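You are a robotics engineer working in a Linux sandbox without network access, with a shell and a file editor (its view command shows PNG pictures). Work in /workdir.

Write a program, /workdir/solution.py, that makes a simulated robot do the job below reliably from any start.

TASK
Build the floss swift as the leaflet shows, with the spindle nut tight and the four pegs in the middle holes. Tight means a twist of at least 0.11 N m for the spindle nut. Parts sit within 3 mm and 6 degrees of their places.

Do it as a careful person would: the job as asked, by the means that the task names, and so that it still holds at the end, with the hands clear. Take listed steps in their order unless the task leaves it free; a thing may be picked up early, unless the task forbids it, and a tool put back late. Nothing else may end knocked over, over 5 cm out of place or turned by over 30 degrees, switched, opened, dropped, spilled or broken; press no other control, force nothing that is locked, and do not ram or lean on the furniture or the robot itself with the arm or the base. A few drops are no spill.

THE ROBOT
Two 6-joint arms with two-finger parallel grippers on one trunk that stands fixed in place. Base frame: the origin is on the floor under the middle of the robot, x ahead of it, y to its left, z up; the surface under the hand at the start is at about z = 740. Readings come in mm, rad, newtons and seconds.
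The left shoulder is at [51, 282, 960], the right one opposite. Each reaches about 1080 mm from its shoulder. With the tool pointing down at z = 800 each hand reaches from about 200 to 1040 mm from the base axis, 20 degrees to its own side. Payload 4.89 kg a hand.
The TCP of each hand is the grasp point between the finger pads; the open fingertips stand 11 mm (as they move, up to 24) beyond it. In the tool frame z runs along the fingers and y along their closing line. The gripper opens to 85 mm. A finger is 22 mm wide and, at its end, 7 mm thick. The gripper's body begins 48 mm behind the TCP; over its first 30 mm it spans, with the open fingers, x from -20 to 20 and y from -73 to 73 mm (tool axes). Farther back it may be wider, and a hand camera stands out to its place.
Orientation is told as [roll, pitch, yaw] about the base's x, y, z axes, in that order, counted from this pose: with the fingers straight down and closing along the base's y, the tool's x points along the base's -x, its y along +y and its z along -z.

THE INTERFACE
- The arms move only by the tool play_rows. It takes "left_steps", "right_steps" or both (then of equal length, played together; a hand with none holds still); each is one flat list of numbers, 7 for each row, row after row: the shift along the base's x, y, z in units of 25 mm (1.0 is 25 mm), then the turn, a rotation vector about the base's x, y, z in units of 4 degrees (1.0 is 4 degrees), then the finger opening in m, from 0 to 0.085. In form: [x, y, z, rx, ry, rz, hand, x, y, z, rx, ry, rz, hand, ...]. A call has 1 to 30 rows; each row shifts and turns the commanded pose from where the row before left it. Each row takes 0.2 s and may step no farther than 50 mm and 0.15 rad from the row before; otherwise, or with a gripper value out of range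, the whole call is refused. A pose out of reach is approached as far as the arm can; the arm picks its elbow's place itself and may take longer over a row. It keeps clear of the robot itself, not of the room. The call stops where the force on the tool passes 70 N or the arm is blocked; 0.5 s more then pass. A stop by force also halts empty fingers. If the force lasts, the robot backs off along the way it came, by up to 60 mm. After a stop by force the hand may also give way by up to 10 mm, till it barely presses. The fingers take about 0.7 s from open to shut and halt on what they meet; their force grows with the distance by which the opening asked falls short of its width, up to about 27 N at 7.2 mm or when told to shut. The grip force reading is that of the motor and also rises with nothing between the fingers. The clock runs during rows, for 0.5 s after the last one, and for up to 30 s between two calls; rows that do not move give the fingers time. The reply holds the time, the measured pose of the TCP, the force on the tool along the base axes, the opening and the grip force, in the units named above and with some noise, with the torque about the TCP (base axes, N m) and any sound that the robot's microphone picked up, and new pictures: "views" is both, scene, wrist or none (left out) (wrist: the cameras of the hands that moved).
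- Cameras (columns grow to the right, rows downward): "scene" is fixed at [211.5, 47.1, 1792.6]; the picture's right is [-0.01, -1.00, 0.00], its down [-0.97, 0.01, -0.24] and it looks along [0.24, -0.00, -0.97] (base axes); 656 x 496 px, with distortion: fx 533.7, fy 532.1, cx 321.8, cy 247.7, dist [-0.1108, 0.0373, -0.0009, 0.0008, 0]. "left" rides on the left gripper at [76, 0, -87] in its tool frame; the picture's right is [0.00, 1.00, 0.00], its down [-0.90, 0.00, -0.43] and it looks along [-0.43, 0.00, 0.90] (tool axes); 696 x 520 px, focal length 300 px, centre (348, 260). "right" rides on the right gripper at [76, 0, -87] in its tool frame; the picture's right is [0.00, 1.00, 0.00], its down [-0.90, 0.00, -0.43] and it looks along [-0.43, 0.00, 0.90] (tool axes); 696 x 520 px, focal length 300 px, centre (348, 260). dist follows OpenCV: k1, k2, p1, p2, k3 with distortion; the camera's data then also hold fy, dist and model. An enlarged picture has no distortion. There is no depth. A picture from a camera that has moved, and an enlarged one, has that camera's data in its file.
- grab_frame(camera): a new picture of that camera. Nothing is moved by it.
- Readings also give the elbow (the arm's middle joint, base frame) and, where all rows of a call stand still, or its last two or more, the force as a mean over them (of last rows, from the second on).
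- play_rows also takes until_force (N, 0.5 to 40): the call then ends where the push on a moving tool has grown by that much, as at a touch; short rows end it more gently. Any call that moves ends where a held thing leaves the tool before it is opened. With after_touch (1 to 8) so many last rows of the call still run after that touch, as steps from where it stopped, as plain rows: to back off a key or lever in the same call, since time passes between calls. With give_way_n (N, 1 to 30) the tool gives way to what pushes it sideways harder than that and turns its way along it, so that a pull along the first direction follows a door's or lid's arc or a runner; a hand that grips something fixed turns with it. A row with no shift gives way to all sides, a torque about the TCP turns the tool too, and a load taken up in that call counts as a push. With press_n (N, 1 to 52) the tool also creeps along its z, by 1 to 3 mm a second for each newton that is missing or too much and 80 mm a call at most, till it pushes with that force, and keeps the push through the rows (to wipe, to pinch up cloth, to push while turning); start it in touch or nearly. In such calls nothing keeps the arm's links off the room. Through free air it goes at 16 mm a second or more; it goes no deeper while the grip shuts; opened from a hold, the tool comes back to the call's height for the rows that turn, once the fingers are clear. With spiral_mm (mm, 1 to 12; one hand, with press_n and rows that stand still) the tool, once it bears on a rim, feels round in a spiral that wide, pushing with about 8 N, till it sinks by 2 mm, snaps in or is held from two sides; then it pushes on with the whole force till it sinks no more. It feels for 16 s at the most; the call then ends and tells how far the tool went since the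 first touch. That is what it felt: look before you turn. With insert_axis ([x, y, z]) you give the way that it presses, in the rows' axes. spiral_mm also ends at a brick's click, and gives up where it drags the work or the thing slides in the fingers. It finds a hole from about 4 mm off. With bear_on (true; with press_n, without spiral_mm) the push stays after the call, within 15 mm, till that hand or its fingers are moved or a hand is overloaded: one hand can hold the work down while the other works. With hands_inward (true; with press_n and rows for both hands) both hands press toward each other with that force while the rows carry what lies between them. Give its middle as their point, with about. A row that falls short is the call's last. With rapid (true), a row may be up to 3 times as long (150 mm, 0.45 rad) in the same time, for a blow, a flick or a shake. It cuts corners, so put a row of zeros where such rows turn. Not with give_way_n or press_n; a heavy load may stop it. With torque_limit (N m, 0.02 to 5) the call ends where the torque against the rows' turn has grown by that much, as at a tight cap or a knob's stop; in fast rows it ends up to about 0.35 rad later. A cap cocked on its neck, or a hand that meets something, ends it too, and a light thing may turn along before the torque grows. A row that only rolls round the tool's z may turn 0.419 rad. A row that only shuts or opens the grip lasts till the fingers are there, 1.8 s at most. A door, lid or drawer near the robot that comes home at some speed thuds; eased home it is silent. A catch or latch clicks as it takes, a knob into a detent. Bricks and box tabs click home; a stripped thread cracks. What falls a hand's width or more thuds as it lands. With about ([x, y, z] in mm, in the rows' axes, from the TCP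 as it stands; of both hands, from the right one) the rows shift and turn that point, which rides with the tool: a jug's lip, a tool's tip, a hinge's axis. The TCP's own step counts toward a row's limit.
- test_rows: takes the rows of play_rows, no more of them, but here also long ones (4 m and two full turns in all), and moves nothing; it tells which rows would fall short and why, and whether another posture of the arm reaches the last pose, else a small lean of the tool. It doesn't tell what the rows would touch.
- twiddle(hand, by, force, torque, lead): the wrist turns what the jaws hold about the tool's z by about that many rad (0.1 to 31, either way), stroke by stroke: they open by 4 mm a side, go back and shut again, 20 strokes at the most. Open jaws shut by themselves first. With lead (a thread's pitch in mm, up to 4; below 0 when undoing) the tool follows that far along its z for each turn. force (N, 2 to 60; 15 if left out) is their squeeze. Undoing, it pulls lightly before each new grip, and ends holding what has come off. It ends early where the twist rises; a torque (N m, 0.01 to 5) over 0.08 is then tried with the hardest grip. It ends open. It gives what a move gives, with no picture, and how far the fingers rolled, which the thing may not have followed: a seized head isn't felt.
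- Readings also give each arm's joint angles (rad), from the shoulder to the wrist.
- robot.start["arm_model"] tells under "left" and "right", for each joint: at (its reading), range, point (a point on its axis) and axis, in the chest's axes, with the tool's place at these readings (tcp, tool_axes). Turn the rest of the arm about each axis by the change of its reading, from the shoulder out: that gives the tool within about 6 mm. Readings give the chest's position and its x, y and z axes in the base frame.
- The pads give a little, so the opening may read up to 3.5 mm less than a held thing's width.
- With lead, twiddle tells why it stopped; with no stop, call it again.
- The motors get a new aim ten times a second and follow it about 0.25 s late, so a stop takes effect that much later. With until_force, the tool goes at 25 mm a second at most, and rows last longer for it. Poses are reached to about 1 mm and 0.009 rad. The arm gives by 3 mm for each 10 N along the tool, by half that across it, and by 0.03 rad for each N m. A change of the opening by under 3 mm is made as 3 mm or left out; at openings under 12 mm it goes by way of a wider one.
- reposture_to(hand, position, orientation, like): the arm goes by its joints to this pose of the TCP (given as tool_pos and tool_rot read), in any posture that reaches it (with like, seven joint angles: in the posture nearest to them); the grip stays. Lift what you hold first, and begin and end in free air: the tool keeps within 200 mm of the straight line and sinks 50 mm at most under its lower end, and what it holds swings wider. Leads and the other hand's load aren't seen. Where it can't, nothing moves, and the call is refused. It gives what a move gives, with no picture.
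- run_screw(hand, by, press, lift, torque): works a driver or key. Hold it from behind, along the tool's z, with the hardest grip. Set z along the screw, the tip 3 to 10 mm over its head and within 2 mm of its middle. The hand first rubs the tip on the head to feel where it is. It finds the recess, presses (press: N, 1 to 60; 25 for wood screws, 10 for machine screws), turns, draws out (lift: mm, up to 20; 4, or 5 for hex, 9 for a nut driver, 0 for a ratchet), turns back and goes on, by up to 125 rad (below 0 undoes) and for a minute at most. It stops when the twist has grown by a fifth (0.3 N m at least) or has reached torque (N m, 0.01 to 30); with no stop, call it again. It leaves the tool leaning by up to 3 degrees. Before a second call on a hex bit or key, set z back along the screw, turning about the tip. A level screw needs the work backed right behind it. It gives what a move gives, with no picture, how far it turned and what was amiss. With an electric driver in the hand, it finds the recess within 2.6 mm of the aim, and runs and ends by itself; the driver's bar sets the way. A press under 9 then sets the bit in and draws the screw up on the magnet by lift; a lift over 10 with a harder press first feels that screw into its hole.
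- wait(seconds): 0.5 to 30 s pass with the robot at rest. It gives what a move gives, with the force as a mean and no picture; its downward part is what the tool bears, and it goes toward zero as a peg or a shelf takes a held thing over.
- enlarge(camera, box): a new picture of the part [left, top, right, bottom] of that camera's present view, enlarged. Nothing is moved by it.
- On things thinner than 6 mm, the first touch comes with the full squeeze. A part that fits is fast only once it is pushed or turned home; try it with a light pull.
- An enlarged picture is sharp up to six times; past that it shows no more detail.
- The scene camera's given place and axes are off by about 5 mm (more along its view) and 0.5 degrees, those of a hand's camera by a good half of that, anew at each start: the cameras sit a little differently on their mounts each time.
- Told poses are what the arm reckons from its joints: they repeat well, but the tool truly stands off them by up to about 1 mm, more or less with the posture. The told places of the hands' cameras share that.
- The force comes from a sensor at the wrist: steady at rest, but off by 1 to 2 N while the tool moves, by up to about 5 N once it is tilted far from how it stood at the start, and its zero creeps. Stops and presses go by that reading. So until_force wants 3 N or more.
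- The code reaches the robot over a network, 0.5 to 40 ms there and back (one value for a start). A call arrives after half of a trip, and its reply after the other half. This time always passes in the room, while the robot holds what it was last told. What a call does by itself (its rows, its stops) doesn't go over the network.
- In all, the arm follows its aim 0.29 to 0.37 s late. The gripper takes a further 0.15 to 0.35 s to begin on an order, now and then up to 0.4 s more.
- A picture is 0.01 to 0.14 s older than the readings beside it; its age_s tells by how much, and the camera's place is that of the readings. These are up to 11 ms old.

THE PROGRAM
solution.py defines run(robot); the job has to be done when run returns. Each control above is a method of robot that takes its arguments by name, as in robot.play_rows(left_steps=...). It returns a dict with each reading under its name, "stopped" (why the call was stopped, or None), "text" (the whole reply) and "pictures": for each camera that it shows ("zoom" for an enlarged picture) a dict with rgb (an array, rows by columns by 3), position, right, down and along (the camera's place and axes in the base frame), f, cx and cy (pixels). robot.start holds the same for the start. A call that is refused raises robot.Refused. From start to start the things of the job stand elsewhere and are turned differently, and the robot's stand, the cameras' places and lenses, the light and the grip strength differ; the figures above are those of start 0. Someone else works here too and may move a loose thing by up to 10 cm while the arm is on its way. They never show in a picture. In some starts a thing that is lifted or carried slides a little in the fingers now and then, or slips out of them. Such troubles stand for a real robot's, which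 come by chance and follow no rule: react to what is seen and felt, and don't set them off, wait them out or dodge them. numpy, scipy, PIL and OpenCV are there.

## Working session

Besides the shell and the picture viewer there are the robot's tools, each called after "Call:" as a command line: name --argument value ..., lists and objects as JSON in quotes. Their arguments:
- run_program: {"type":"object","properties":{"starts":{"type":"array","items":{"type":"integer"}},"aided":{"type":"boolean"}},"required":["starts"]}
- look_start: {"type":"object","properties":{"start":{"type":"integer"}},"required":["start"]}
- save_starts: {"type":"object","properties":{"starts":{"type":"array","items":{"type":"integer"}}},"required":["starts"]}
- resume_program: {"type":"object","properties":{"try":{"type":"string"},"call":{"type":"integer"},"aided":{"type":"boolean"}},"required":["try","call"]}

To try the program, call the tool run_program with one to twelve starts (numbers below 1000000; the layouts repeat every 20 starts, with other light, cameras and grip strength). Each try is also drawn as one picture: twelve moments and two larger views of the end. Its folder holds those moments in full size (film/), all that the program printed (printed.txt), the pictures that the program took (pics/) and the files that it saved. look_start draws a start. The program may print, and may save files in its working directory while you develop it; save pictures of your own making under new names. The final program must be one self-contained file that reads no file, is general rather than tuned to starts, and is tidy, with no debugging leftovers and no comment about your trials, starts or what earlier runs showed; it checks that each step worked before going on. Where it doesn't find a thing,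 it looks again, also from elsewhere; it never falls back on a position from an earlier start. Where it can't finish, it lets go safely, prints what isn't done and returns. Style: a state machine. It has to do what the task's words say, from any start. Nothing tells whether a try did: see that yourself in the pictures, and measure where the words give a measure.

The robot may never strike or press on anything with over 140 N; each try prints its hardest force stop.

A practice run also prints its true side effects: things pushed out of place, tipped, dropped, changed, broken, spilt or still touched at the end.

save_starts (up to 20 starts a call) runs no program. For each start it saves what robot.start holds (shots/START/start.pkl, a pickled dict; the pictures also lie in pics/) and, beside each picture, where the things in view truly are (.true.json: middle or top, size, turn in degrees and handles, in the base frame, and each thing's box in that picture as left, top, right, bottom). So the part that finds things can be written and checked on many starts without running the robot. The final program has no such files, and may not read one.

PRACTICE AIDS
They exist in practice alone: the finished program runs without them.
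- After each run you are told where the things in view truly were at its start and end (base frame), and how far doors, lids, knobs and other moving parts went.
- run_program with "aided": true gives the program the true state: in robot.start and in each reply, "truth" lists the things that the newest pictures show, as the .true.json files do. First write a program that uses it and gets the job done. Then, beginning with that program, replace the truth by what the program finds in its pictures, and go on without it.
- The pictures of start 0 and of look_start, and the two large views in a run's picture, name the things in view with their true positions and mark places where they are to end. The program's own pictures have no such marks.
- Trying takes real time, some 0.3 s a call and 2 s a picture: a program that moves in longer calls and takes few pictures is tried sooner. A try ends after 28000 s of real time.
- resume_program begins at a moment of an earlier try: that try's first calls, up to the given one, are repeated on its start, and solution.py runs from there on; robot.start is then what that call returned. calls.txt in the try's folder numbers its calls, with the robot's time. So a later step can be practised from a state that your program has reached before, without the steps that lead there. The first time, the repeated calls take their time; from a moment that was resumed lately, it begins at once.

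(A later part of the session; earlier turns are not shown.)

```bash
cd /workdir; ls; wc -l src/*.py; cat dev/mk.sh; cat dev/hook.py; cat src/g_builder.py
```

```text
dev
dump.py
dump.txt
pics
runs
shots
solution.py
src
start0
  174 src/a_geometry.py
  170 src/b_models.py
  202 src/c_vision.py
  137 src/d_finding.py
  144 src/e_hand.py
  123 src/f_planning.py
  510 src/g_builder.py
 1460 total
#!/bin/bash
cd /workdir; cat src/[a-z]_*.py > solution.py; if [ "$1" != clean ]; then cat dev/hook.py >> solution.py; [ -n "$1" ] && cat dev/$1 >> solution.py; fi; python -c "import solution" && wc -l solution.py


# ---- development logging
import pickle as _pk, time as _tm, traceback as _tb
_S = dict(n=0, t=0.0, truth=[], views=0)
_NAMES = {'spindle foot':'spindle foot','cross foot':'cross foot','arm':'swift arm','hub':'wooden hub','washer':'nylon washer','spindle nut':'spindle nut','peg':'swift peg'}
def _log(*a):
    with open('log.txt', 'a') as f: print(*a, file=f)
def _f(v, n=1): return '[' + ' '.join('%.*f' % (n, x) for x in v) + ']'
class _Robot:
    def __init__(s, r): s.r = r; s.start = r.start; s.Refused = r.Refused
    def __getattr__(s, name):
        def call(**k):
            r = getattr(s.r, name)(**k); _S['n'] += 1; _S['t'] = r.get('time_s', _S['t'])
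            if 'truth' in r and r.get('pictures'): _S['truth'] = r['truth']
            if name == 'play_rows':
                h = 'left' if 'left_steps' in k else 'right'
                heard = [l for l in r['text'].split('\n') if l.startswith('heard')]
                _log('   c%d t%.1f %s n%d' % (_S['n'], _S['t'], h[0], len(k[h + '_steps']) // 7), _f(r[h + '_tool_pos']), _f(np.degrees(r[h + '_tool_rot'])), 'F', _f(r[h + '_wrist_force']), 'Tz %.2f' % r[h + '_wrist_torque'][2], 'o', r[h + '_opening'], 'g', r[h + '_grip_force'], *[a for a in k if 'steps' not in a], 'STOP ' + r['stopped'][:70] if r['stopped'] else '', *heard)
            if name == 'test_rows' and 'every row' not in r['text']: _log('   test', r['text'][:200].replace('\n', ' '))
            return r
        return call
_view_init = View.__init__
def _vi(self, picture, tool, mount, opening, cast=(0, 0, 0)):
    _view_init(self, picture, tool, mount, opening, cast); self.n = _S['n']
    _pk.dump((picture, tool, mount, opening, cast, _S['truth']), open('v%03d.pkl' % _S['n'], 'wb'))
View.__init__ = _vi
_match = match
def match(views, shape, starts, reach, slack, others, tries=3, axes=np.eye(3)):
    t = _tm.process_time(); fit = _match(views, shape, starts, reach, slack, others, tries, axes)
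    if _S.get('quiet'): return fit
    _S['m'] = _S.get('m', 0) + 1
    _pk.dump(([v.n for v in views], shape.name, starts, reach, slack, (others.poses, others.halves, others.rounds), tries, axes, fit.at), open('m%03d.pkl' % _S['m'], 'wb'))
    T = [np.array(x['centre']) - (33 * Z if shape is SPINDLE_FOOT else 0) for x in _S['truth'] if x['name'] == _NAMES.get(shape.name)]
    e = 'err ' + _f(min((fit.at[:3, 3] - c for c in T), key=norm)) if T else ''
    _log('      m%d' % _S['m'], shape.name, 'v', [v.n for v in views], 'merit %.2f seen %d' % (fit.merit, fit.seen), _f(fit.at[:3, 3]), 'tilt', _f(np.degrees(swing(np.copysign(Z, fit.at[2, 2]), fit.at[:3, 2]))[:2]), 'up' if fit.at[2, 2] > 0 else 'dn', 'yaw %.1f' % np.degrees(heading(fit.at)), 'd', _f(fit.at[:3, 3] - starts[0][:3, 3]), e, '%.2fs' % (_tm.process_time() - t))
    return fit
_search = search
def search(views, wanted, known, area):
    _S['quiet'] = 1; t = _tm.process_time(); found = _search(views, wanted, known, area); _S['quiet'] = 0
    _log('      search v', [v.n for v in views], len(wanted), '%.1fs' % (_tm.process_time() - t), *['%s%s%d' % (x.shape.name[:9], _f(x.place, 0), np.degrees(np.arccos(np.clip(x.at[2, 2], -1, 1)))) for x in found])
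    return found
_best = best_choice
def best_choice(hand, choices, obstacles, thing=Solids()):
    t = _tm.process_time(); c = _best(hand, choices, obstacles, thing)
    _log('      choice', c and ('cost %.1f room %.1f' % (c.cost, room_for(hand, c, obstacles, thing)), _f(c.tool[:3, 3]), 'yaw %d pitch %d open %d' % (np.degrees(yaw_of(c.tool)), np.degrees(np.arcsin(c.tool[2, 0])), c.opening)), '%.2fs' % (_tm.process_time() - t))
    return c
def _state(name):
    f = getattr(Builder, name)
    def g(self):
        _log('%s (%s) c%d t%.0f wall %.0f' % (name.upper(), self.step and self.step.name, _S['n'], _S['t'], _tm.time() - _S['w']))
        try: _pk.dump(dict(board=self.board and self.board.at, built={k: v.at for k, v in self.built.items()}, loose=[(x.shape.name, x.at) for x in self.loose], room=vars(self.room), area=vars(getattr(self, 'area', TABLE)), hand=self.hand.name, trued=self.is_trued, hands={h.name: (h.aim, h.grip, h.mount, h.cast, h.load and (h.load.shape.name, h.load.at)) for h in self.hands}, state=name), open('s%03d_%s.pkl' % (_S['n'], name), 'wb'))
        except Exception as e: _log('no dump', e)
        try: return f(self)
        except Setback as e:
            _log('SETBACK', e); raise
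    setattr(Builder, name, g)
for _n in 'locate survey choose approach pick shove align thread insert_peg release set_down start_nut screw tighten true_up inspect finish recover give_up turn_over resume_nut'.split():
    if hasattr(Builder, _n): _state(_n)
def run(robot):
    _S['w'] = _tm.time()
    try: Builder(_Robot(robot)).run()
    except Exception:
        _log(_tb.format_exc()); raise
    _log('END t%.0f wall %.0f' % (_S['t'], _tm.time() - _S['w']))
# ----------------------------------------------------------------------------------- the job

Step = namedtuple('Step', 'name shape base seat')
CROSSWISE = pose(turn=90 * DEGREE * Z) @ OVER
FOOT, LOWER, UPPER = 'spindle foot', 'lower arm', 'upper arm'
STEPS = [Step('cross foot', CROSS_FOOT, FOOT, CROSSWISE),
         Step('hub', HUB, FOOT, pose(24 * Z)),
         Step('lower washer', WASHER, FOOT, pose(41.5 * Z)),
         Step(LOWER, ARM, FOOT, pose(52 * Z)),
         Step(UPPER, ARM, LOWER, CROSSWISE),
         Step('upper washer', WASHER, FOOT, pose(62.5 * Z)),
         Step('spindle nut', NUT, FOOT, pose(73 * Z)),
         Step('first peg', PEG, LOWER, pose((PEG_HOLE, 0, 33.5))),
         Step('second peg', PEG, LOWER, pose((-PEG_HOLE, 0, 33.5))),
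         Step('third peg', PEG, UPPER, OVER @ pose((PEG_HOLE, 0, 33.5))),
         Step('fourth peg', PEG, UPPER, OVER @ pose((-PEG_HOLE, 0, 33.5)))]

SURE = 0.55                         # merit of a fit that is believed
PATIENCE = 8                        # setbacks in one step before the job is given up
THREAD = 6.0                        # how far the nut runs down, at 1 mm a turn
TIGHT = 0.18                        # N m


class Builder:
    """The state machine: each state is a method that gives the next one."""

    def __init__(self, robot):
        self.robot = robot
        self.hands = self.left, self.right = Hand(robot, 'left'), Hand(robot, 'right')
        self.hand = self.left
        self.board, self.room = None, TABLE
        self.built, self.loose, self.doubted = {}, [], []
        self.thing = self.choice = None
        self.setbacks = Counter()
        self.is_trued = False

    def run(self):
        state = self.locate
        while state:
            try:
                state = state()
            except (Setback, self.robot.Refused) as trouble:
                print(f'{self.step.name if self.step else "last look"}: {trouble}')
                self.setbacks[self.step and self.step.name] += 1
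                state = None if state == self.give_up else self.recover

    # What is known

    @property
    def step(self):
        return next((step for step in STEPS if step.name not in self.built), None)

    @property
    def foot(self):
        return self.built[FOOT]

    def things(self, *without):
        return [thing for thing in (self.board, *self.built.values(), *self.loose)
                if thing and thing not in without]

    def obstacles(self, *without):
        return solids_of(self.things(*without)) + self.room

    def seat(self, step):
        return levelled(self.built[step.base].at @ step.seat)

    def fit(self, thing, views, starts, reach, slack):
        """Fits a thing anew near the starts, or raises a setback."""
        others = solids_of(self.things(thing) + [hand.held for hand in self.hands if hand.load])
        fit = match(views, thing.shape, starts, reach, slack, others, axes=thing.at[:3, :3])
        if fit.merit < SURE:
            raise Setback(f'the {thing.shape.name} is not where it was expected')
        return fit.at

    def shift(self, name, at):
        """Notes a built part's new pose, and that of everything which moves along with it."""
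        moved = at @ inverse(self.built[name].at)
        riders = [step.name for step in STEPS if name == FOOT or {LOWER, UPPER} & {step.name, step.base}]
        for other in {name, *riders} & set(self.built):
            self.built[other].at = moved @ self.built[other].at

    def refit_foot(self, views):
        starts = [nudged(self.foot.at, turn=yaw * DEGREE * Z) for yaw in (0, -3, 3, -7, 7, -12, 12, -18, 18)]
        self.shift(FOOT, self.fit(self.foot, views, starts, 8.0, LYING_FLAT))

    def refit_arm(self, name, views, turns=range(-12, 13, 2)):
        """Fits an arm, which turns freely on the spindle and rocks a little."""
        arm, axis = self.built[name], carry(self.foot.at, 52 * Z)
        centred = levelled(nudged(arm.at, axis - arm.place))
        starts = [nudged(centred, turn=yaw * DEGREE * Z) for yaw in turns]
        self.shift(name, self.fit(arm, views, starts, 4.0, (2, 2, 0.5, 0.5, 0.5, 3)))

    def refit_load(self, view):
        """Sees how the load lies in the fingers now."""
        hand = self.hand
        held, pads = hand.held, carry(hand.tool, 12 * Z)
        starts = [nudged(held.at, drop * Z, pitch * DEGREE * hand.tool[:3, 1], pads)
                  for drop in (0, -4, -8, 4) for pitch in (0, -5, 5, -11, 11)]
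        fit = match([view], held.shape, starts, 7.0, (3, 1, 3, 1, 5, 1), Solids(), 4, hand.tool[:3, :3])
        if fit.merit < SURE:
            raise Setback(f'the {held.shape.name} is not seen in the hand')
        hand.load.at = inverse(hand.tool) @ fit.at

    # Ways

    def travel(self, hand, goal, *without):
        hand.move(*route(hand, goal, self.obstacles(*without)))

    def post(self, hand, ahead, aside, height):
        """A pose on a hand's own side of the board's middle."""
        return attitude(carry(self.board.at, 195 * Y) * (1, 1, 0) + (ahead, hand.side * aside, TABLE_TOP + height), 0)

    def park(self, hand):
        self.travel(hand, self.post(hand, -80, 430, 300))

    def use(self, hand):
        """Makes a hand the working one and gets the other out of its way."""
        other = self.left if hand is self.right else self.right
        if abs(other.aim[1, 3] - self.foot.place[1]) < 380:
            self.park(other)
        self.hand = hand

    def withdraw(self, hand, height=TABLE_TOP + 150):
        """Straight up, until the fingertips or the load are over everything."""
        lowest = carry(hand.aim, body_points(hand))[:, 2].min()
        hand.move(raised(hand.aim, max(0, height - lowest)), pace=CARRYING)

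    def take_hold(self, choice, *without):
        """Comes down on a thing and shuts the fingers on it."""
        hand = self.hand
        hand.grip = choice.opening
        self.travel(hand, raised(choice.tool, 30))
        if hand.feel(choice.tool) > 3:
            raise Setback('the fingers met something on the way down')
        hand.set_fingers(0)
        if not -3.5 < hand.opening - choice.width < 2:
            hand.set_fingers(choice.opening)
            raise Setback('the fingers did not shut on the part')

    # States: finding things

    def locate(self):
        """Calibrates the cameras and finds the board by its rack of pegs."""
        unsure = list(self.hands)
        for ahead in (500, 650, 380):
            for hand in self.hands:
                above = attitude((ahead, 20 + 200 * hand.side, TABLE_TOP + 360), 0)
                hand.move(raised(hand.aim, max(0, above[2, 3] - hand.aim[2, 3])), above)
            unsure = [hand for hand in unsure if not hand.calibrate()]
            views = [hand.look() for hand in self.hands]
            pegs = [tube(130, (0, 2000), *place[:2]) for view in views
                    for place, _, score in spots(view, PEG, [], TABLE, 1) if score > 0.6]
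            boards = [board for area in pegs[:2] for board in search(views, [BOARD], [], area)]
            if boards and not unsure:
                self.board = boards[0]
                self.board.at = refine(views, BOARD, self.board.at, LYING_FLAT, Solids(), 3.0).at
                back = self.board.solids.skin(1000.0)[:, 0].max()
                leaflet = box((0, 200), (-1000, 1000), (70, 340)).at(pose((back + 18, 0, TABLE_TOP), 36 * DEGREE * Y))
                self.room = TABLE + leaflet
                self.area = box((0, back + 70), self.board.place[1] + np.array([-700, 900]), (0, 2000))
                return self.survey
        raise Setback('the board is not to be seen')

    def survey(self):
        """Looks over the table, from further places until the part for the next step is seen."""
        remembered, self.loose = self.loose, []
        for ahead, aside, height in ((-35, 220, 280), (70, 250, 300), (-90, 480, 330), (60, 480, 330), (-130, 200, 330)):
            for hand in self.hands:
                hand.grip = hand.grip if hand.load else WIDE_OPEN
                self.withdraw(hand)
                hand.move(*route(hand, self.post(hand, ahead, aside, height), self.obstacles() + solids_of(remembered)))
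            views = [hand.look() for hand in self.hands]
            held = [hand.held for hand in self.hands if hand.load]
            if aside == 220 or FOOT not in self.built:
                self.find_swift(views, held)
            if FOOT not in self.built:
                continue
            wanted = Counter(step.shape for step in STEPS if step.name not in self.built)
            wanted.subtract(thing.shape for thing in self.loose + held)
            self.loose += search(views, sorted(wanted.elements(), key=lambda shape: shape.is_round),
                                 self.things() + held + self.doubted, self.area)
            if held or not self.step or self.candidates():
                return self.choose
        self.doubted = []
        raise Setback('the part is nowhere to be seen')

    def find_swift(self, views, held):
        """Brings what is known of the spindle foot and the arms on it up to date."""
        if FOOT not in self.built:
            self.built.update((FOOT, foot) for foot in search(views, [SPINDLE_FOOT], self.things(), self.area))
            return
        try:
            self.refit_foot(views)
        except Setback:
            for foot in search(views, [SPINDLE_FOOT], [self.board] + held, self.area):
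                is_reversed = foot.at[:3, 0] @ self.foot.at[:3, 0] < 0
                self.shift(FOOT, foot.at @ AROUND if is_reversed else foot.at)
        if LOWER in self.built:
            self.refit_arm(LOWER, views, range(-88, 89, 2))

    def candidates(self):
        """The loose things that would do for the next step, the handiest first."""
        step = self.step
        seat = self.seat(step)
        things = [thing for thing in self.loose if thing.shape is step.shape]
        return sorted(things, key=lambda thing: norm(thing.place - seat[:3, 3])
                      + 500 * norm(thing.at[:3, 2] - seat[:3, 2]) * (thing.shape in (ARM, PEG)))

    def choose(self):
        """Decides what comes next."""
        if self.hand.load:
            self.use(self.hand)
            return self.align
        if not self.step:
            return self.inspect
        if self.step.shape is PEG and not self.is_trued:
            return self.true_up
        if not self.candidates():
            return self.survey
        self.thing = self.candidates()[0]
        self.use(self.left if self.thing.place[1] > self.foot.place[1] else self.right)
        return self.approach

    # States: taking a part

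    def approach(self):
        """Measures the part from two places, the second right over it, and plans the grasp."""
        hand, thing = self.hand, self.thing
        hand.grip = min(thing.shape.width + 22, WIDE_OPEN)
        yaw = 0 if thing.shape.is_round else wrap(heading(thing.at), np.pi)
        goal = attitude(thing.place * (1, 1, 0) + 40 * level(yaw) - 45 * hand.side * level(yaw + np.pi / 2)
                        + (self.obstacles().near(thing.place[None], 110).tops()[:-1].max() + 50) * Z, yaw)
        views = []
        for _ in range(4):
            self.travel(hand, goal)
            views[1:] = [hand.look(thing.points)]
            self.measure(thing, views)
            holds = round_holds(thing) if thing.shape.is_round else bar_holds(thing, (36, 52, 70))
            self.choice = best_choice(hand, grasps(holds), self.obstacles(thing), thing.solids)
            if not self.choice:
                return self.shove
            goal, hand.grip = raised(self.choice.tool, 38), self.choice.opening
            if len(views) == 2 and norm(goal[:3, 3] - hand.aim[:3, 3]) < 15 and norm(turn_between(goal, hand.aim)) < 0.3:
                break
        return self.pick

    def measure(self, thing, views):
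        """Fits a loose thing, whichever way it lies, and its close neighbours."""
        if len(views) > 1 or thing.shape is PEG:
            starts = [raised(thing.at, rise) for rise in (0, -3, 3, -7, 7)]
        else:
            starts = [thing.at]
        if thing.shape in (HUB, NUT, WASHER):
            starts += resting(views[0].eye, thing.place, thing.shape, postures(thing.shape, False)[0],
                              self.obstacles(thing))
        elif not thing.shape.is_round:
            starts += [start @ OVER for start in starts]
        try:
            thing.at = self.fit(thing, views, starts, 10.0, (5, 5, 5, 6, 6, 3))
        except Setback:
            self.doubted.append(thing)
            raise
        for other in self.loose:
            if other is not thing and not other.shape.is_round and other.solids.clearance(thing.points) < 28:
                other.at = self.fit(other, views, [other.at], 5.0, (3, 3, 1, 0.5, 0.5, 2))

    def pick(self):
        """Grips the part and lifts it."""
        hand, thing = self.hand, self.thing
        if not thing.shape.is_round and thing.at[2, 2] * self.seat(self.step)[2, 2] < 0:
            raise Setback(f'the {thing.shape.name} lies the wrong way up')
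        self.take_hold(self.choice)
        self.loose.remove(thing)
        hold = inverse(hand.tool) @ thing.at
        hand.load = Thing(thing.shape, nudged(hold, -hold[1, 3] * Y))
        hand.move(raised(hand.aim, 25), pace=8.0)
        if hand.opening < self.choice.width - 4:
            raise Setback(f'the {thing.shape.name} slipped out of the fingers')
        return self.align

    def shove(self):
        raise Setback('there is no room for the fingers')

    # States: fitting a part

    def plan_placing(self):
        """How the load goes to its seat, and how far above that it still hangs free."""
        hand, step = self.hand, self.step
        seat, radial = self.seat(step), None
        if step.shape is PEG:
            radial, depth = unit((seat[:3, 3] - self.foot.place) * (1, 1, 0)), PEG_STEM
        else:
            depth = self.foot.place[2] + TIP - seat[2, 3] + step.shape.height / 2
        short = {NUT: THREAD - 0.5, PEG: 1.5}.get(step.shape, 0.7)
        choice = best_choice(hand, placings(hand, raised(seat, short), hand.opening, radial), self.obstacles())
        return choice, depth - short

    def align(self):
        """Carries the load close to its seat and measures the two in the same picture."""
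        hand, step = self.hand, self.step
        self.choice, depth = self.plan_placing()
        if not self.choice:
            return self.set_down
        entry = carry(self.seat(step), -25.5 * Z) if step.shape is PEG else carry(self.foot.at, TIP * Z)
        marks = entry + ring(5.0, 0)[:, :3]
        self.travel(hand, viewpoint(hand, raised(self.choice.tool, depth + 12), marks, self.obstacles()))
        held = hand.held
        core = held.points[norm((held.points - held.place)[:, :2], axis=1) < 45]
        views = [hand.look(np.r_[core, entry + ring(22.0, 0)[:, :3]]), hand.look()]
        self.refit_load(views[0])
        if step.base == FOOT:
            self.refit_foot(views)
        else:
            self.refit_arm(step.base, views)
        self.choice, depth = self.plan_placing()
        if not self.choice:
            return self.set_down
        hand.move(raised(self.choice.tool, max(depth + 8, hand.aim[2, 3] - self.choice.tool[2, 3])),
                  raised(self.choice.tool, depth + 3), pace=12.0)
        return self.insert_peg if step.shape is PEG else self.thread

    def thread(self):
        """Lowers the load over the spindle, feeling a little to the sides where it catches."""
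        hand, goal = self.hand, self.choice.tool
        for aside in np.array([0 * X, X, -X, Y, -Y]) * 0.7:
            if aside.any():
                hand.move(raised(hand.aim, 2), nudged(goal, aside + (hand.aim[2, 3] + 2 - goal[2, 3]) * Z))
            if hand.feel(nudged(goal, aside), 5.0) < 2:
                return self.start_nut if self.step.shape is NUT else self.release
        raise Setback('the part did not go down the spindle')

    def insert_peg(self):
        """Enters the peg half way, and goes on only if it is not tipping the arm."""
        hand, goal, arm = self.hand, self.choice.tool, self.built[self.step.base]
        hole = carry(self.seat(self.step), -25.5 * Z)
        if hand.feel(raised(goal, 5.5), 3.0) < 2:
            down = unit(np.cross(Z, hole - arm.place))
            starts = [nudged(arm.at, turn=tilt * DEGREE * down) for tilt in (0, 2, 4)]
            views = [hand.look(hole + ring(40.0, 0)[:, :3]), hand.look()]
            tipped = self.fit(arm, views, starts, 2.0, (0.3, 0.3, 0.3, 1, 3, 2))
            if hole[2] - carry(tipped @ inverse(arm.at), hole)[2] < 3 and hand.feel(goal, 3.0) < 3:
                return self.release
        hand.move(raised(hand.aim, 20), pace=CREEPING)
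        raise Setback('the peg missed its hole')

    def release(self):
        """Lets go of the part and sees that it sits in its place."""
        hand, step = self.hand, self.step
        hand.let_go(self.choice.opening)
        seat = self.seat(step)
        part = Thing(step.shape, seat)
        self.withdraw(hand, max(part.points[:, 2].max(), self.foot.place[2] + TIP) + 15)
        self.built[step.name] = part
        try:
            self.check(step, [hand.look(part.points)])
        except Setback:
            del self.built[step.name]
            raise
        self.doubted = []
        return self.choose

    def check(self, step, views):
        """Raises a setback unless the step's part is seen in its place."""
        part, seat = self.built[step.name], self.seat(step)
        starts = [nudged(seat, rise * Z) for rise in (0, 4, 8)]
        at = self.fit(part, views, starts, 3.0, (1, 1, 3, 2, 2, 3))
        off, turn = at[:3, 3] - seat[:3, 3], turn_between(seat, at)
        if abs(off[2]) > 2.5 or norm(off[:2]) > 4 or (not step.shape.is_round and norm(turn) > 8 * DEGREE):
            raise Setback(f'the {step.name} is not seated')
        if step.shape is ARM:
            part.at = nudged(seat, turn=turn[2] * Z)

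    def set_down(self):
        raise Setback('the part is held askew')

    # States: the nut

    def wind(self, angle, sink, spin, **limits):
        """Turns the hand about the spindle while it sinks; gives False if a limit ended that."""
        hand, count = self.hand, int(abs(angle) / spin) + 1
        return hand.play([nudged(hand.aim, -sink * share * Z, angle * share * Z, self.foot.place)
                          for share in np.arange(1, count + 1) / count], **limits)

    def start_nut(self):
        """Gives the nut its first part of a turn, as it is held."""
        hand = self.hand
        angle = min(hand.roll(hand.aim) + ROLL_LIMIT, 2.0)
        self.wind(-angle, 0.8, 0.13)
        hand.move(raised(hand.aim, 0.8))
        hand.let_go(NUT.width + 12)
        self.run_down = angle / (2 * np.pi)
        return self.screw

    def regrip_nut(self, push):
        """Takes the nut anew with the wrist wound back, and bears down so that the swift stays put."""
        hand = self.hand
        place = self.seat(self.step)[:3, 3] + (max(THREAD - self.run_down, 0) - 3 + fingertip(NUT.width)) * Z
        hand.set_fingers(NUT.width + 12)
        hand.move(attitude(place, yaw_of(hand.aim)))
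        self.wind(ROLL_LIMIT - hand.roll(hand.aim), 0, 0.41)
        hand.set_fingers(0)
        if abs(hand.opening - NUT.width) > 3:
            hand.set_fingers(NUT.width + 12)
            raise Setback('the nut is no longer on the spindle')
        self.idle_torque = hand.torque[2]
        hand.move(raised(hand.aim, -push))

    def screw(self):
        """Runs the nut down, stroke by stroke, until it meets the spindle's shoulder."""
        hand, stroke = self.hand, 2 * ROLL_LIMIT
        while self.run_down < THREAD + 3:
            is_near = self.run_down > THREAD - 2
            self.regrip_nut(3.5 if is_near else 1.0)
            before = hand.roll(hand.aim)
            is_free = self.wind(-stroke, stroke / (2 * np.pi), 0.19 if is_near else 0.41, torque_limit=0.08)
            self.run_down += (before - hand.roll(hand.tool)) / (2 * np.pi)
            if not is_free:
                return self.tighten
            hand.move(raised(hand.aim, 3.5 if is_near else 1.0))
        hand.set_fingers(NUT.width + 12)
        raise Setback('the nut does not come tight')

    def tighten(self):
        """Turns the nut on in small steps until the wrist feels enough twist."""
        hand = self.hand
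        if hand.roll(hand.aim) < 1.2 - ROLL_LIMIT:
            self.regrip_nut(0)
        hand.move(raised(hand.aim, -5))
        twists = [0, 0]
        for _ in range(16):
            turned = nudged(hand.aim, turn=-0.07 * Z, about=self.foot.place)
            hand.play([turned, turned])
            twists.append(hand.torque[2] - self.idle_torque)
            if np.mean(twists[-2:]) >= TIGHT:
                break
        hand.move(raised(hand.aim, 5))
        if np.mean(twists[-2:]) < 0.14:
            self.setbacks[self.step.name] += 1
            return self.screw if self.setbacks[self.step.name] < PATIENCE else self.give_up
        return self.release

    # States: finishing

    def view_swift(self):
        """Looks down on the whole swift and fits its foot and its arms."""
        hand = self.hand
        hand.grip = WIDE_OPEN
        self.travel(hand, attitude(self.foot.place + (15, 55 * hand.side, 195), 0))
        views = [hand.look()]
        self.refit_foot(views)
        self.refit_arm(LOWER, views, range(-40, 41, 2))
        return views

    def true_up(self):
        """Turns the arms until they stand over the feet."""
        hand = self.hand
        for _ in range(3):
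            self.view_swift()
            off = wrap(heading(self.built[LOWER].at) - heading(self.foot.at), np.pi)
            if abs(off) < DEGREE:
                break
            arms = [self.built[LOWER], self.built[UPPER]]
            holds = [hold for arm in arms for hold in bar_holds(arm, (105, 52))]
            choice = best_choice(hand, grasps(holds), self.obstacles(*arms), solids_of(arms))
            if not choice:
                break
            self.take_hold(choice)
            self.wind(-off, 0, 0.05)
            hand.set_fingers(choice.opening)
            self.shift(LOWER, nudged(self.built[LOWER].at, turn=-off * Z))
            self.withdraw(hand)
        self.is_trued = True
        return self.choose if self.step else self.finish

    def inspect(self):
        """Sees that every peg is still in its hole."""
        self.view_swift()
        for step in STEPS[-4:]:
            try:
                self.check(step, [self.hand.look(self.built[step.name].points)])
            except Setback:
                del self.built[step.name]
                raise
        return self.true_up

    def finish(self):
        self.park(self.hand)
        print('The floss swift is built.')

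    def recover(self):
        """Gets the working hand free, and looks at everything again."""
        if self.setbacks[self.step and self.step.name] >= PATIENCE:
            return self.give_up
        if not self.board:
            return self.locate
        hand = self.hand
        hand.play([hand.aim] * 2)
        if hand.load and hand.opening < 8:
            hand.load = None
        self.withdraw(hand)
        return self.survey

    def give_up(self):
        """Lets go of what is held, close over the table, and tells what is left."""
        print('Not done:', ', '.join(step.name for step in STEPS if step.name not in self.built) or 'the last look')
        self.withdraw(self.hand)


def run(robot):
    Builder(robot).run()
```

```bash
cd /workdir; cat src/a_*.py src/b_*.py
```

```text
"""Builds the floss swift: feet, hub, washers, arms, spindle nut and four pegs.

Lengths are in mm and angles in rad; a pose is a 4 x 4 matrix. Every part is found by fitting
the edges of its model to pictures of the hand cameras, and a state machine does the steps.
"""
from collections import Counter, namedtuple
from functools import lru_cache

import cv2
import numpy as np
from scipy.spatial.transform import Rotation

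# ---------------------------------------------------------------------------------- geometry

X, Y, Z = np.eye(3)
DEGREE = np.pi / 180
norm = np.linalg.norm


def pose(place=(0, 0, 0), turn=(0, 0, 0)):
    """The pose at a place, turned by a rotation vector."""
    matrix = np.eye(4)
    matrix[:3, :3] = cv2.Rodrigues(np.array(turn, float))[0]
    matrix[:3, 3] = place
    return matrix


def inverse(matrix):
    return np.linalg.inv(matrix)


def carry(matrix, points):
    return np.asarray(points, float) @ matrix[:3, :3].T + matrix[:3, 3]


def nudged(matrix, shift=(0, 0, 0), turn=(0, 0, 0), about=None):
    """The pose turned about a point (its own origin by default), then shifted."""
    about = matrix[:3, 3] if about is None else np.asarray(about, float)
    return pose(about + shift, turn) @ pose(-about) @ matrix


def raised(matrix, height):
    return nudged(matrix, height * Z)


def turn_between(first, second):
    return Rotation.from_matrix(second[:3, :3] @ first[:3, :3].T).as_rotvec()


def swing(first, second):
    """The shortest turn that takes one direction to another."""
    axis = np.cross(first, second)
    return unit(axis) * np.arctan2(norm(axis), np.dot(first, second))


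def unit(vectors):
    return vectors / np.maximum(norm(vectors, axis=-1, keepdims=True), 1e-9)


def wrap(angle, period=2 * np.pi):
    return (angle + period / 2) % period - period / 2


def ramp(values, low, high):
    return np.clip((values - low) / (high - low), 0, 1)


def level(angle):
    """The level direction at an angle from x."""
    return np.array([np.cos(angle), np.sin(angle), 0])


def heading(matrix):
    return np.arctan2(matrix[1, 0], matrix[0, 0])


def lean(matrix):
    """The angle between a pose's z axis and the vertical, either way up."""
    return np.arccos(min(1.0, abs(matrix[2, 2])))


def levelled(matrix):
    """The pose with its z axis made vertical, the way up that it is."""
    return nudged(matrix, turn=swing(matrix[:3, 2], np.copysign(Z, matrix[2, 2])))


class Solids:
    """A set of boxes and cylinders, each with a pose and half sizes."""

    def __init__(self, poses=(), halves=(), rounds=()):
        self.poses = np.array(poses, float).reshape(-1, 4, 4)
        self.halves = np.array(halves, float).reshape(-1, 3)
        self.rounds = np.array(rounds, bool)

    def __add__(self, other):
        return Solids(np.r_[self.poses, other.poses], np.r_[self.halves, other.halves],
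                      np.r_[self.rounds, other.rounds])

    def __iter__(self):
        return (Solids(*each) for each in zip(self.poses, self.halves, self.rounds[:, None]))

    def at(self, matrix):
        return Solids(matrix @ self.poses, self.halves, self.rounds)

    def near(self, points, reach):
        """Those that may come within reach of the points."""
        middle = (points.max(0) + points.min(0)) / 2
        keep = self.distances(middle[None])[:, 0] < norm(points - middle, axis=1).max() + reach
        return Solids(self.poses[keep], self.halves[keep], self.rounds[keep])

    def tops(self):
        return self.poses[:, 2, 3] + (np.abs(self.poses[:, 2, :3]) * self.halves).sum(1)

    def local(self, points):
        return (points[None] - self.poses[:, None, :3, 3]) @ self.poses[:, :3, :3]

    def distances(self, points):
        """Signed distances, a row for each solid and a column for each point."""
        local = self.local(points)
        beyond = np.abs(local) - self.halves[:, None]
        tubes = local[self.rounds]
        beyond[self.rounds, :, 0] = np.hypot(tubes[..., 0], tubes[..., 1]) - self.halves[self.rounds, :1]
        beyond[self.rounds, :, 1] = -1e3
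        outside = np.maximum(beyond, 0)
        return np.sqrt(np.einsum('spk,spk->sp', outside, outside)) + np.minimum(beyond.max(2), 0)

    def clearance(self, points, enough=30.0):
        return self.near(points, enough).distances(points).min(initial=enough)

    def hide(self, eye, points, grow=0.0):
        """Which points lie behind one of the solids, seen from the eye."""
        start = self.local(eye[None])
        ray = self.local(points) - start + 1e-9
        halves = self.halves[:, None] + grow
        first, second = (-halves - start) / ray, (halves - start) / ray
        enter, leave = np.minimum(first, second).max(2), np.maximum(first, second).min(2)
        start, ray = start[self.rounds, :, :2], ray[self.rounds, :, :2]
        speed = (ray ** 2).sum(2)
        middle = -(start * ray).sum(2) / speed
        square = middle ** 2 - ((start ** 2).sum(2) - halves[self.rounds, :, 0] ** 2) / speed
        half = np.sqrt(np.maximum(square, 0))
        enter[self.rounds] = np.maximum(enter[self.rounds], middle - half)
        leave[self.rounds] = np.minimum(leave[self.rounds], middle + half)
        return ((enter < leave) & (enter < 1) & (leave > 0)).any(0)

    def skin(self, spacing):
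        """Points spread over the surfaces."""
        points = []
        for matrix, half, is_round in zip(self.poses, self.halves, self.rounds):
            counts = np.maximum(2 + is_round, np.ceil(2 * half / spacing).astype(int) + 1)
            grid = np.stack(np.meshgrid(*[np.linspace(-1, 1, n) for n in counts]), -1).reshape(-1, 3)
            grid = grid[np.abs(grid).max(1) > 0.999]
            if is_round:
                grid[:, :2] = unit(grid[:, :2]) * np.abs(grid[:, :2]).max(1, keepdims=True)
            points.append(carry(matrix, grid * half))
        return np.concatenate(points)


def box(xs, ys, zs):
    spans = np.array([xs, ys, zs], float)
    return Solids(pose(spans.mean(1)), np.ptp(spans, axis=1) / 2, [False])


def tube(radius, zs, x=0.0, y=0.0):
    return Solids(pose((x, y, np.mean(zs))), (radius, radius, np.ptp(zs) / 2), [True])


def link(first, second, thickness, half_width):
    """A box between two points of the y-z plane."""
    first, second = np.r_[0.0, first], np.r_[0.0, second]
    return Solids(pose((first + second) / 2, swing(Z, unit(second - first))),
                  (half_width, thickness / 2, norm(second - first) / 2 + thickness / 3), [False])


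# ------------------------------------------------------------------------------------ models

def line(first, second, spacing=3.0):
    """An edge: rows of a point and the edge's direction there."""
    first, second = np.array(first, float), np.array(second, float)
    count = max(4, int(norm(second - first) / spacing))
    points = first + np.outer(np.linspace(0, 1, count + 2)[1:-1], second - first)
    return np.c_[points, np.tile(unit(second - first), (count, 1))]


def ring(radius, z, x=0.0, y=0.0):
    angle = np.linspace(0, 2 * np.pi, int(14 + 1.5 * radius), endpoint=False)
    cos, sin = np.cos(angle), np.sin(angle)
    return np.c_[x + radius * cos, y + radius * sin, z + 0 * cos, -sin, cos, 0 * cos]


def box_edges(xs, ys, zs, spacing):
    """The level edges of a box."""
    return ([line((xs[0], y, z), (xs[1], y, z), spacing) for y in ys for z in zs]
            + [line((x, ys[0], z), (x, ys[1], z), spacing) for x in xs for z in zs])


class Shape:
    """A rigid thing: its solids, its sharp edges, and the flanks of what is turned about its z."""

    def __init__(self, name, tint, solids, edges, flanks=(), width=0.0, bulk=None):
        self.name, self.tint, self.solids, self.width = name, tint, solids, width
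        self.edges, self.flanks = edges, flanks
        self.bulk = solids if bulk is None else bulk
        self.points = self.bulk.skin(max(5.0, np.max(self.bulk.halves) / 20))
        self.is_round = self.bulk.rounds.all()
        self.height = np.ptp(self.points[:, 2])

    def outline(self, eye):
        """Samples of all edges as seen from the eye, and the number of each one's edge."""
        edges = list(self.edges)
        bearing, reach = np.arctan2(eye[1], eye[0]), np.hypot(eye[0], eye[1])
        for (r0, z0), (r1, z1) in self.flanks:
            cos = (r0 + (r1 - r0) * (eye[2] - z0) / (z1 - z0)) / max(reach, 1e-6)
            if abs(cos) < 0.9:
                for angle in bearing + np.arccos(cos) * np.array([-1, 1]):
                    edges.append(line(r0 * level(angle) + z0 * Z, r1 * level(angle) + z1 * Z, 2.0))
        return np.concatenate(edges), np.repeat(np.arange(len(edges)), [len(e) for e in edges])


def bar_parts(length, width, height, notch, holes):
    """Solids and edges of a bar along x with a half-lap notch in its top."""
    end, side, top, lip = length / 2, width / 2, height / 2, notch / 2 + NOTCH_CHAMFER
    sides = (-side, side)
    solids = box((-end, end), sides, (-top, 0))
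    edges = [line((-end, y, -top), (end, y, -top)) for y in sides]
    edges += [line((-notch / 2, y, 0), (notch / 2, y, 0)) for y in sides]
    for way in (-1, 1):
        solids += box((way * notch / 2, way * end), sides, (-top, top))
        edges += [line((way * lip, y, top), (way * end, y, top)) for y in sides]
        edges += [line((way * end, y, -top), (way * end, y, top)) for y in sides]
        edges += [line((way * x, -side, z), (way * x, side, z))
                  for x, z in ((end, -top), (end, top), (lip, top), (notch / 2, 0))]
    edges += [ring(4.25 if x else 4.4, z, x) for x in holes for z in (-top, top if x else 0)]
    return solids, edges


def disc(name, tint, radius, height, chamfer, bore):
    top = height / 2
    edges = [ring(r, way * z) for way in (-1, 1)
             for r, z in ((radius, top - chamfer), (radius - chamfer, top), (bore, top))]
    flank = ((radius, chamfer - top), (radius, top - chamfer))
    solids = tube(radius, (chamfer - top, top - chamfer)) + tube(radius - chamfer, (-top, top))
    return Shape(name, tint, solids, edges, [flank], 2 * radius)


def spindle_foot():
    solids, edges = bar_parts(220, 40, 18, 40.3, ())
    rod = tube(4, (0, SHOULDER)) + tube(3, (SHOULDER, TIP - 1))
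    edges += [ring(3.9, SHOULDER + 0.3), ring(2.05, TIP + 0.2)]
    flanks = [((4, 2), (4, SHOULDER - 1)), ((3, SHOULDER), (3, TIP - 1))]
    return Shape('spindle foot', 'wood', solids + rod, edges, flanks, 40, solids)


def nut():
    """A knurled head on a collar."""
    head, collar = ((12.8, -3), (12.8, 6)), ((7, -7), (7, -3))
    solids = tube(12.7, (-3, 6.2)) + tube(12.05, (-3, 7)) + tube(7, (-7, -3))
    edges = [ring(12.05, 7), ring(4.33, 7), ring(12.7, -3), ring(7, -7), ring(3.45, -7)]
    return Shape('spindle nut', 'brass', solids, edges, [head, collar], 25.4)


def peg():
    stem, body, head = ((3.9, -38.3), (3.95, -25.5)), ((7.45, -25.5), (7.45, 26.5)), ((9.2, 26.6), (9.5, 33))
    solids = (tube(3.95, (-38, -25.5)) + tube(2.7, (-39.5, -38)) + tube(7.45, (-25.5, 26.5))
              + tube(9.1, (26.5, 35)) + tube(7.85, (35, 38.5)))
    edges = [ring(*stem[0]), ring(*body[0]), ring(*head[0]), ring(7.85, 38.5)]
    return Shape('peg', 'purple', solids, edges, [stem, body, head], 18.6)


def board():
    """The board with its peg rack and pins, about the middle of the rack."""
    plate, rack = ((-155, 155), (-175, 565), (-17, -8)), ((-110.5, 110.5), (-15, 15), (-8, 8))
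    pins = [tube(r, (-8, top), x, -80) for x in (-5, 75) for r, top in ((8, 1), (4, 6))]
    solids = sum(pins, box(*plate) + box(*rack) + tube(4, (-8, 0), -90, -80))
    edges = box_edges(*plate, 12.0) + box_edges(*rack, 6.0)
    return Shape('board', 'wood', solids, edges, bulk=box(*rack))


NOTCH_CHAMFER = 1.5
SHOULDER, TIP = 66.0, 75.0          # heights on the spindle, from the middle of its foot
PEG_HOLE = 98.0                     # from the spindle to an arm's middle hole
PEG_STEM = 14.0
TABLE_TOP = 740.0
OVER = pose(turn=np.pi * X)
AROUND = pose(turn=np.pi * Z)

BOARD = board()
SPINDLE_FOOT = spindle_foot()
CROSS_FOOT = Shape('cross foot', 'wood', *bar_parts(220, 40, 18, 40.3, (0,)), width=40)
ARM = Shape('arm', 'wood', *bar_parts(270, 30, 16, 30.3, (-122, -98, -74, 0, 74, 98, 122)), width=30)
HUB = disc('hub', 'wood', 19.92, 30, 1.0, 5.15)
WASHER = disc('washer', 'white', 15, 5, 0.4, 4.85)
NUT = nut()
PEG = peg()
TABLE = box((0, 1500), (-1500, 1500), (TABLE_TOP - 40, TABLE_TOP))


def fingertip(opening):
    """How far the fingertips stand beyond the TCP."""
    return 10.8 + np.sqrt(57.49 ** 2 - (37 - (85.3 - opening) / 2) ** 2) - 44


@lru_cache(maxsize=None)
def gripper(opening):
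    """The solids of a hand in its tool frame."""
    tip, half = fingertip(opening), opening / 2
    solids = tube(37.5, (-150, -63)) + box((-11, 11), (-19, 19), (-63, -48.6))
    for way in (-1, 1):
        inner, outer = (way * (half + 7.5), tip - 45), (way * (half + 25.5), tip - 51)
        solids += box((-11, 11), (way * half, way * (half + 7)), (tip - 37.4, tip - 2))
        solids += box((-9, 9), (way * half, way * (half + 7)), (tip - 2, tip))
        solids += box((-8, 8), (way * (half + 7), way * (half + 14)), (tip - 45, tip - 6.5))
        solids += link(inner, outer, 14, 13.5)
        solids += link((way * 13.2, -77.5), inner, 12, 19.5)
        solids += link((way * (55 + 0.15 * opening), -63 - 0.28 * opening), outer, 13, 19.5)
    return solids


@lru_cache(maxsize=None)
def hand_points(opening):
    """Points on a hand, on its camera and on its wrist, in the tool frame."""
    behind = box((30, 105), (-26, 26), (-122, -72)) + tube(50, (-300, -150))
    points = np.r_[gripper(opening).skin(7.0), behind.skin(16.0)]
    return points[(gripper(opening) + behind).distances(points).min(0) > -1]


def hand_marks(opening):
    """The edges of the finger pads and of the palm that a hand's own camera sees."""
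    tip, edges = fingertip(opening), []
    for way in (-1, 1):
        face, rubber, back = way * (opening / 2 + np.array([0, 1.5, 6.56]))
        edges += [line(*ends, spacing) for *ends, spacing in (
            ((-10.95, face, tip - 34), (-10.95, face, tip - 5), 2),
            ((-6, face, tip), (6, face, tip), 1.5),
            ((10.95, rubber, tip - 29), (10.95, rubber, tip - 5), 2),
            ((10.95, back, tip - 25), (10.95, back, tip - 5), 2),
            ((10.13, face, tip - 2.27), (10.13, back, tip - 2.27), 0.8),
            ((10.95, rubber, tip - 37.4), (10.95, back - 2 * way, tip - 37.4), 0.6),
            ((10.25, way * 7.86, -48.66), (10.25, way * 18.48, -48.66), 1),
            ((10.14, 0, -50.71), (10.25, way * 7.86, -48.66), 0.8),
            ((10.25, way * 18.48, -48.66), (11.35, way * 18.48, -51.66), 0.6))]
    return Shape('hand', None, tube(37.5, (-150, -140)), edges)
```

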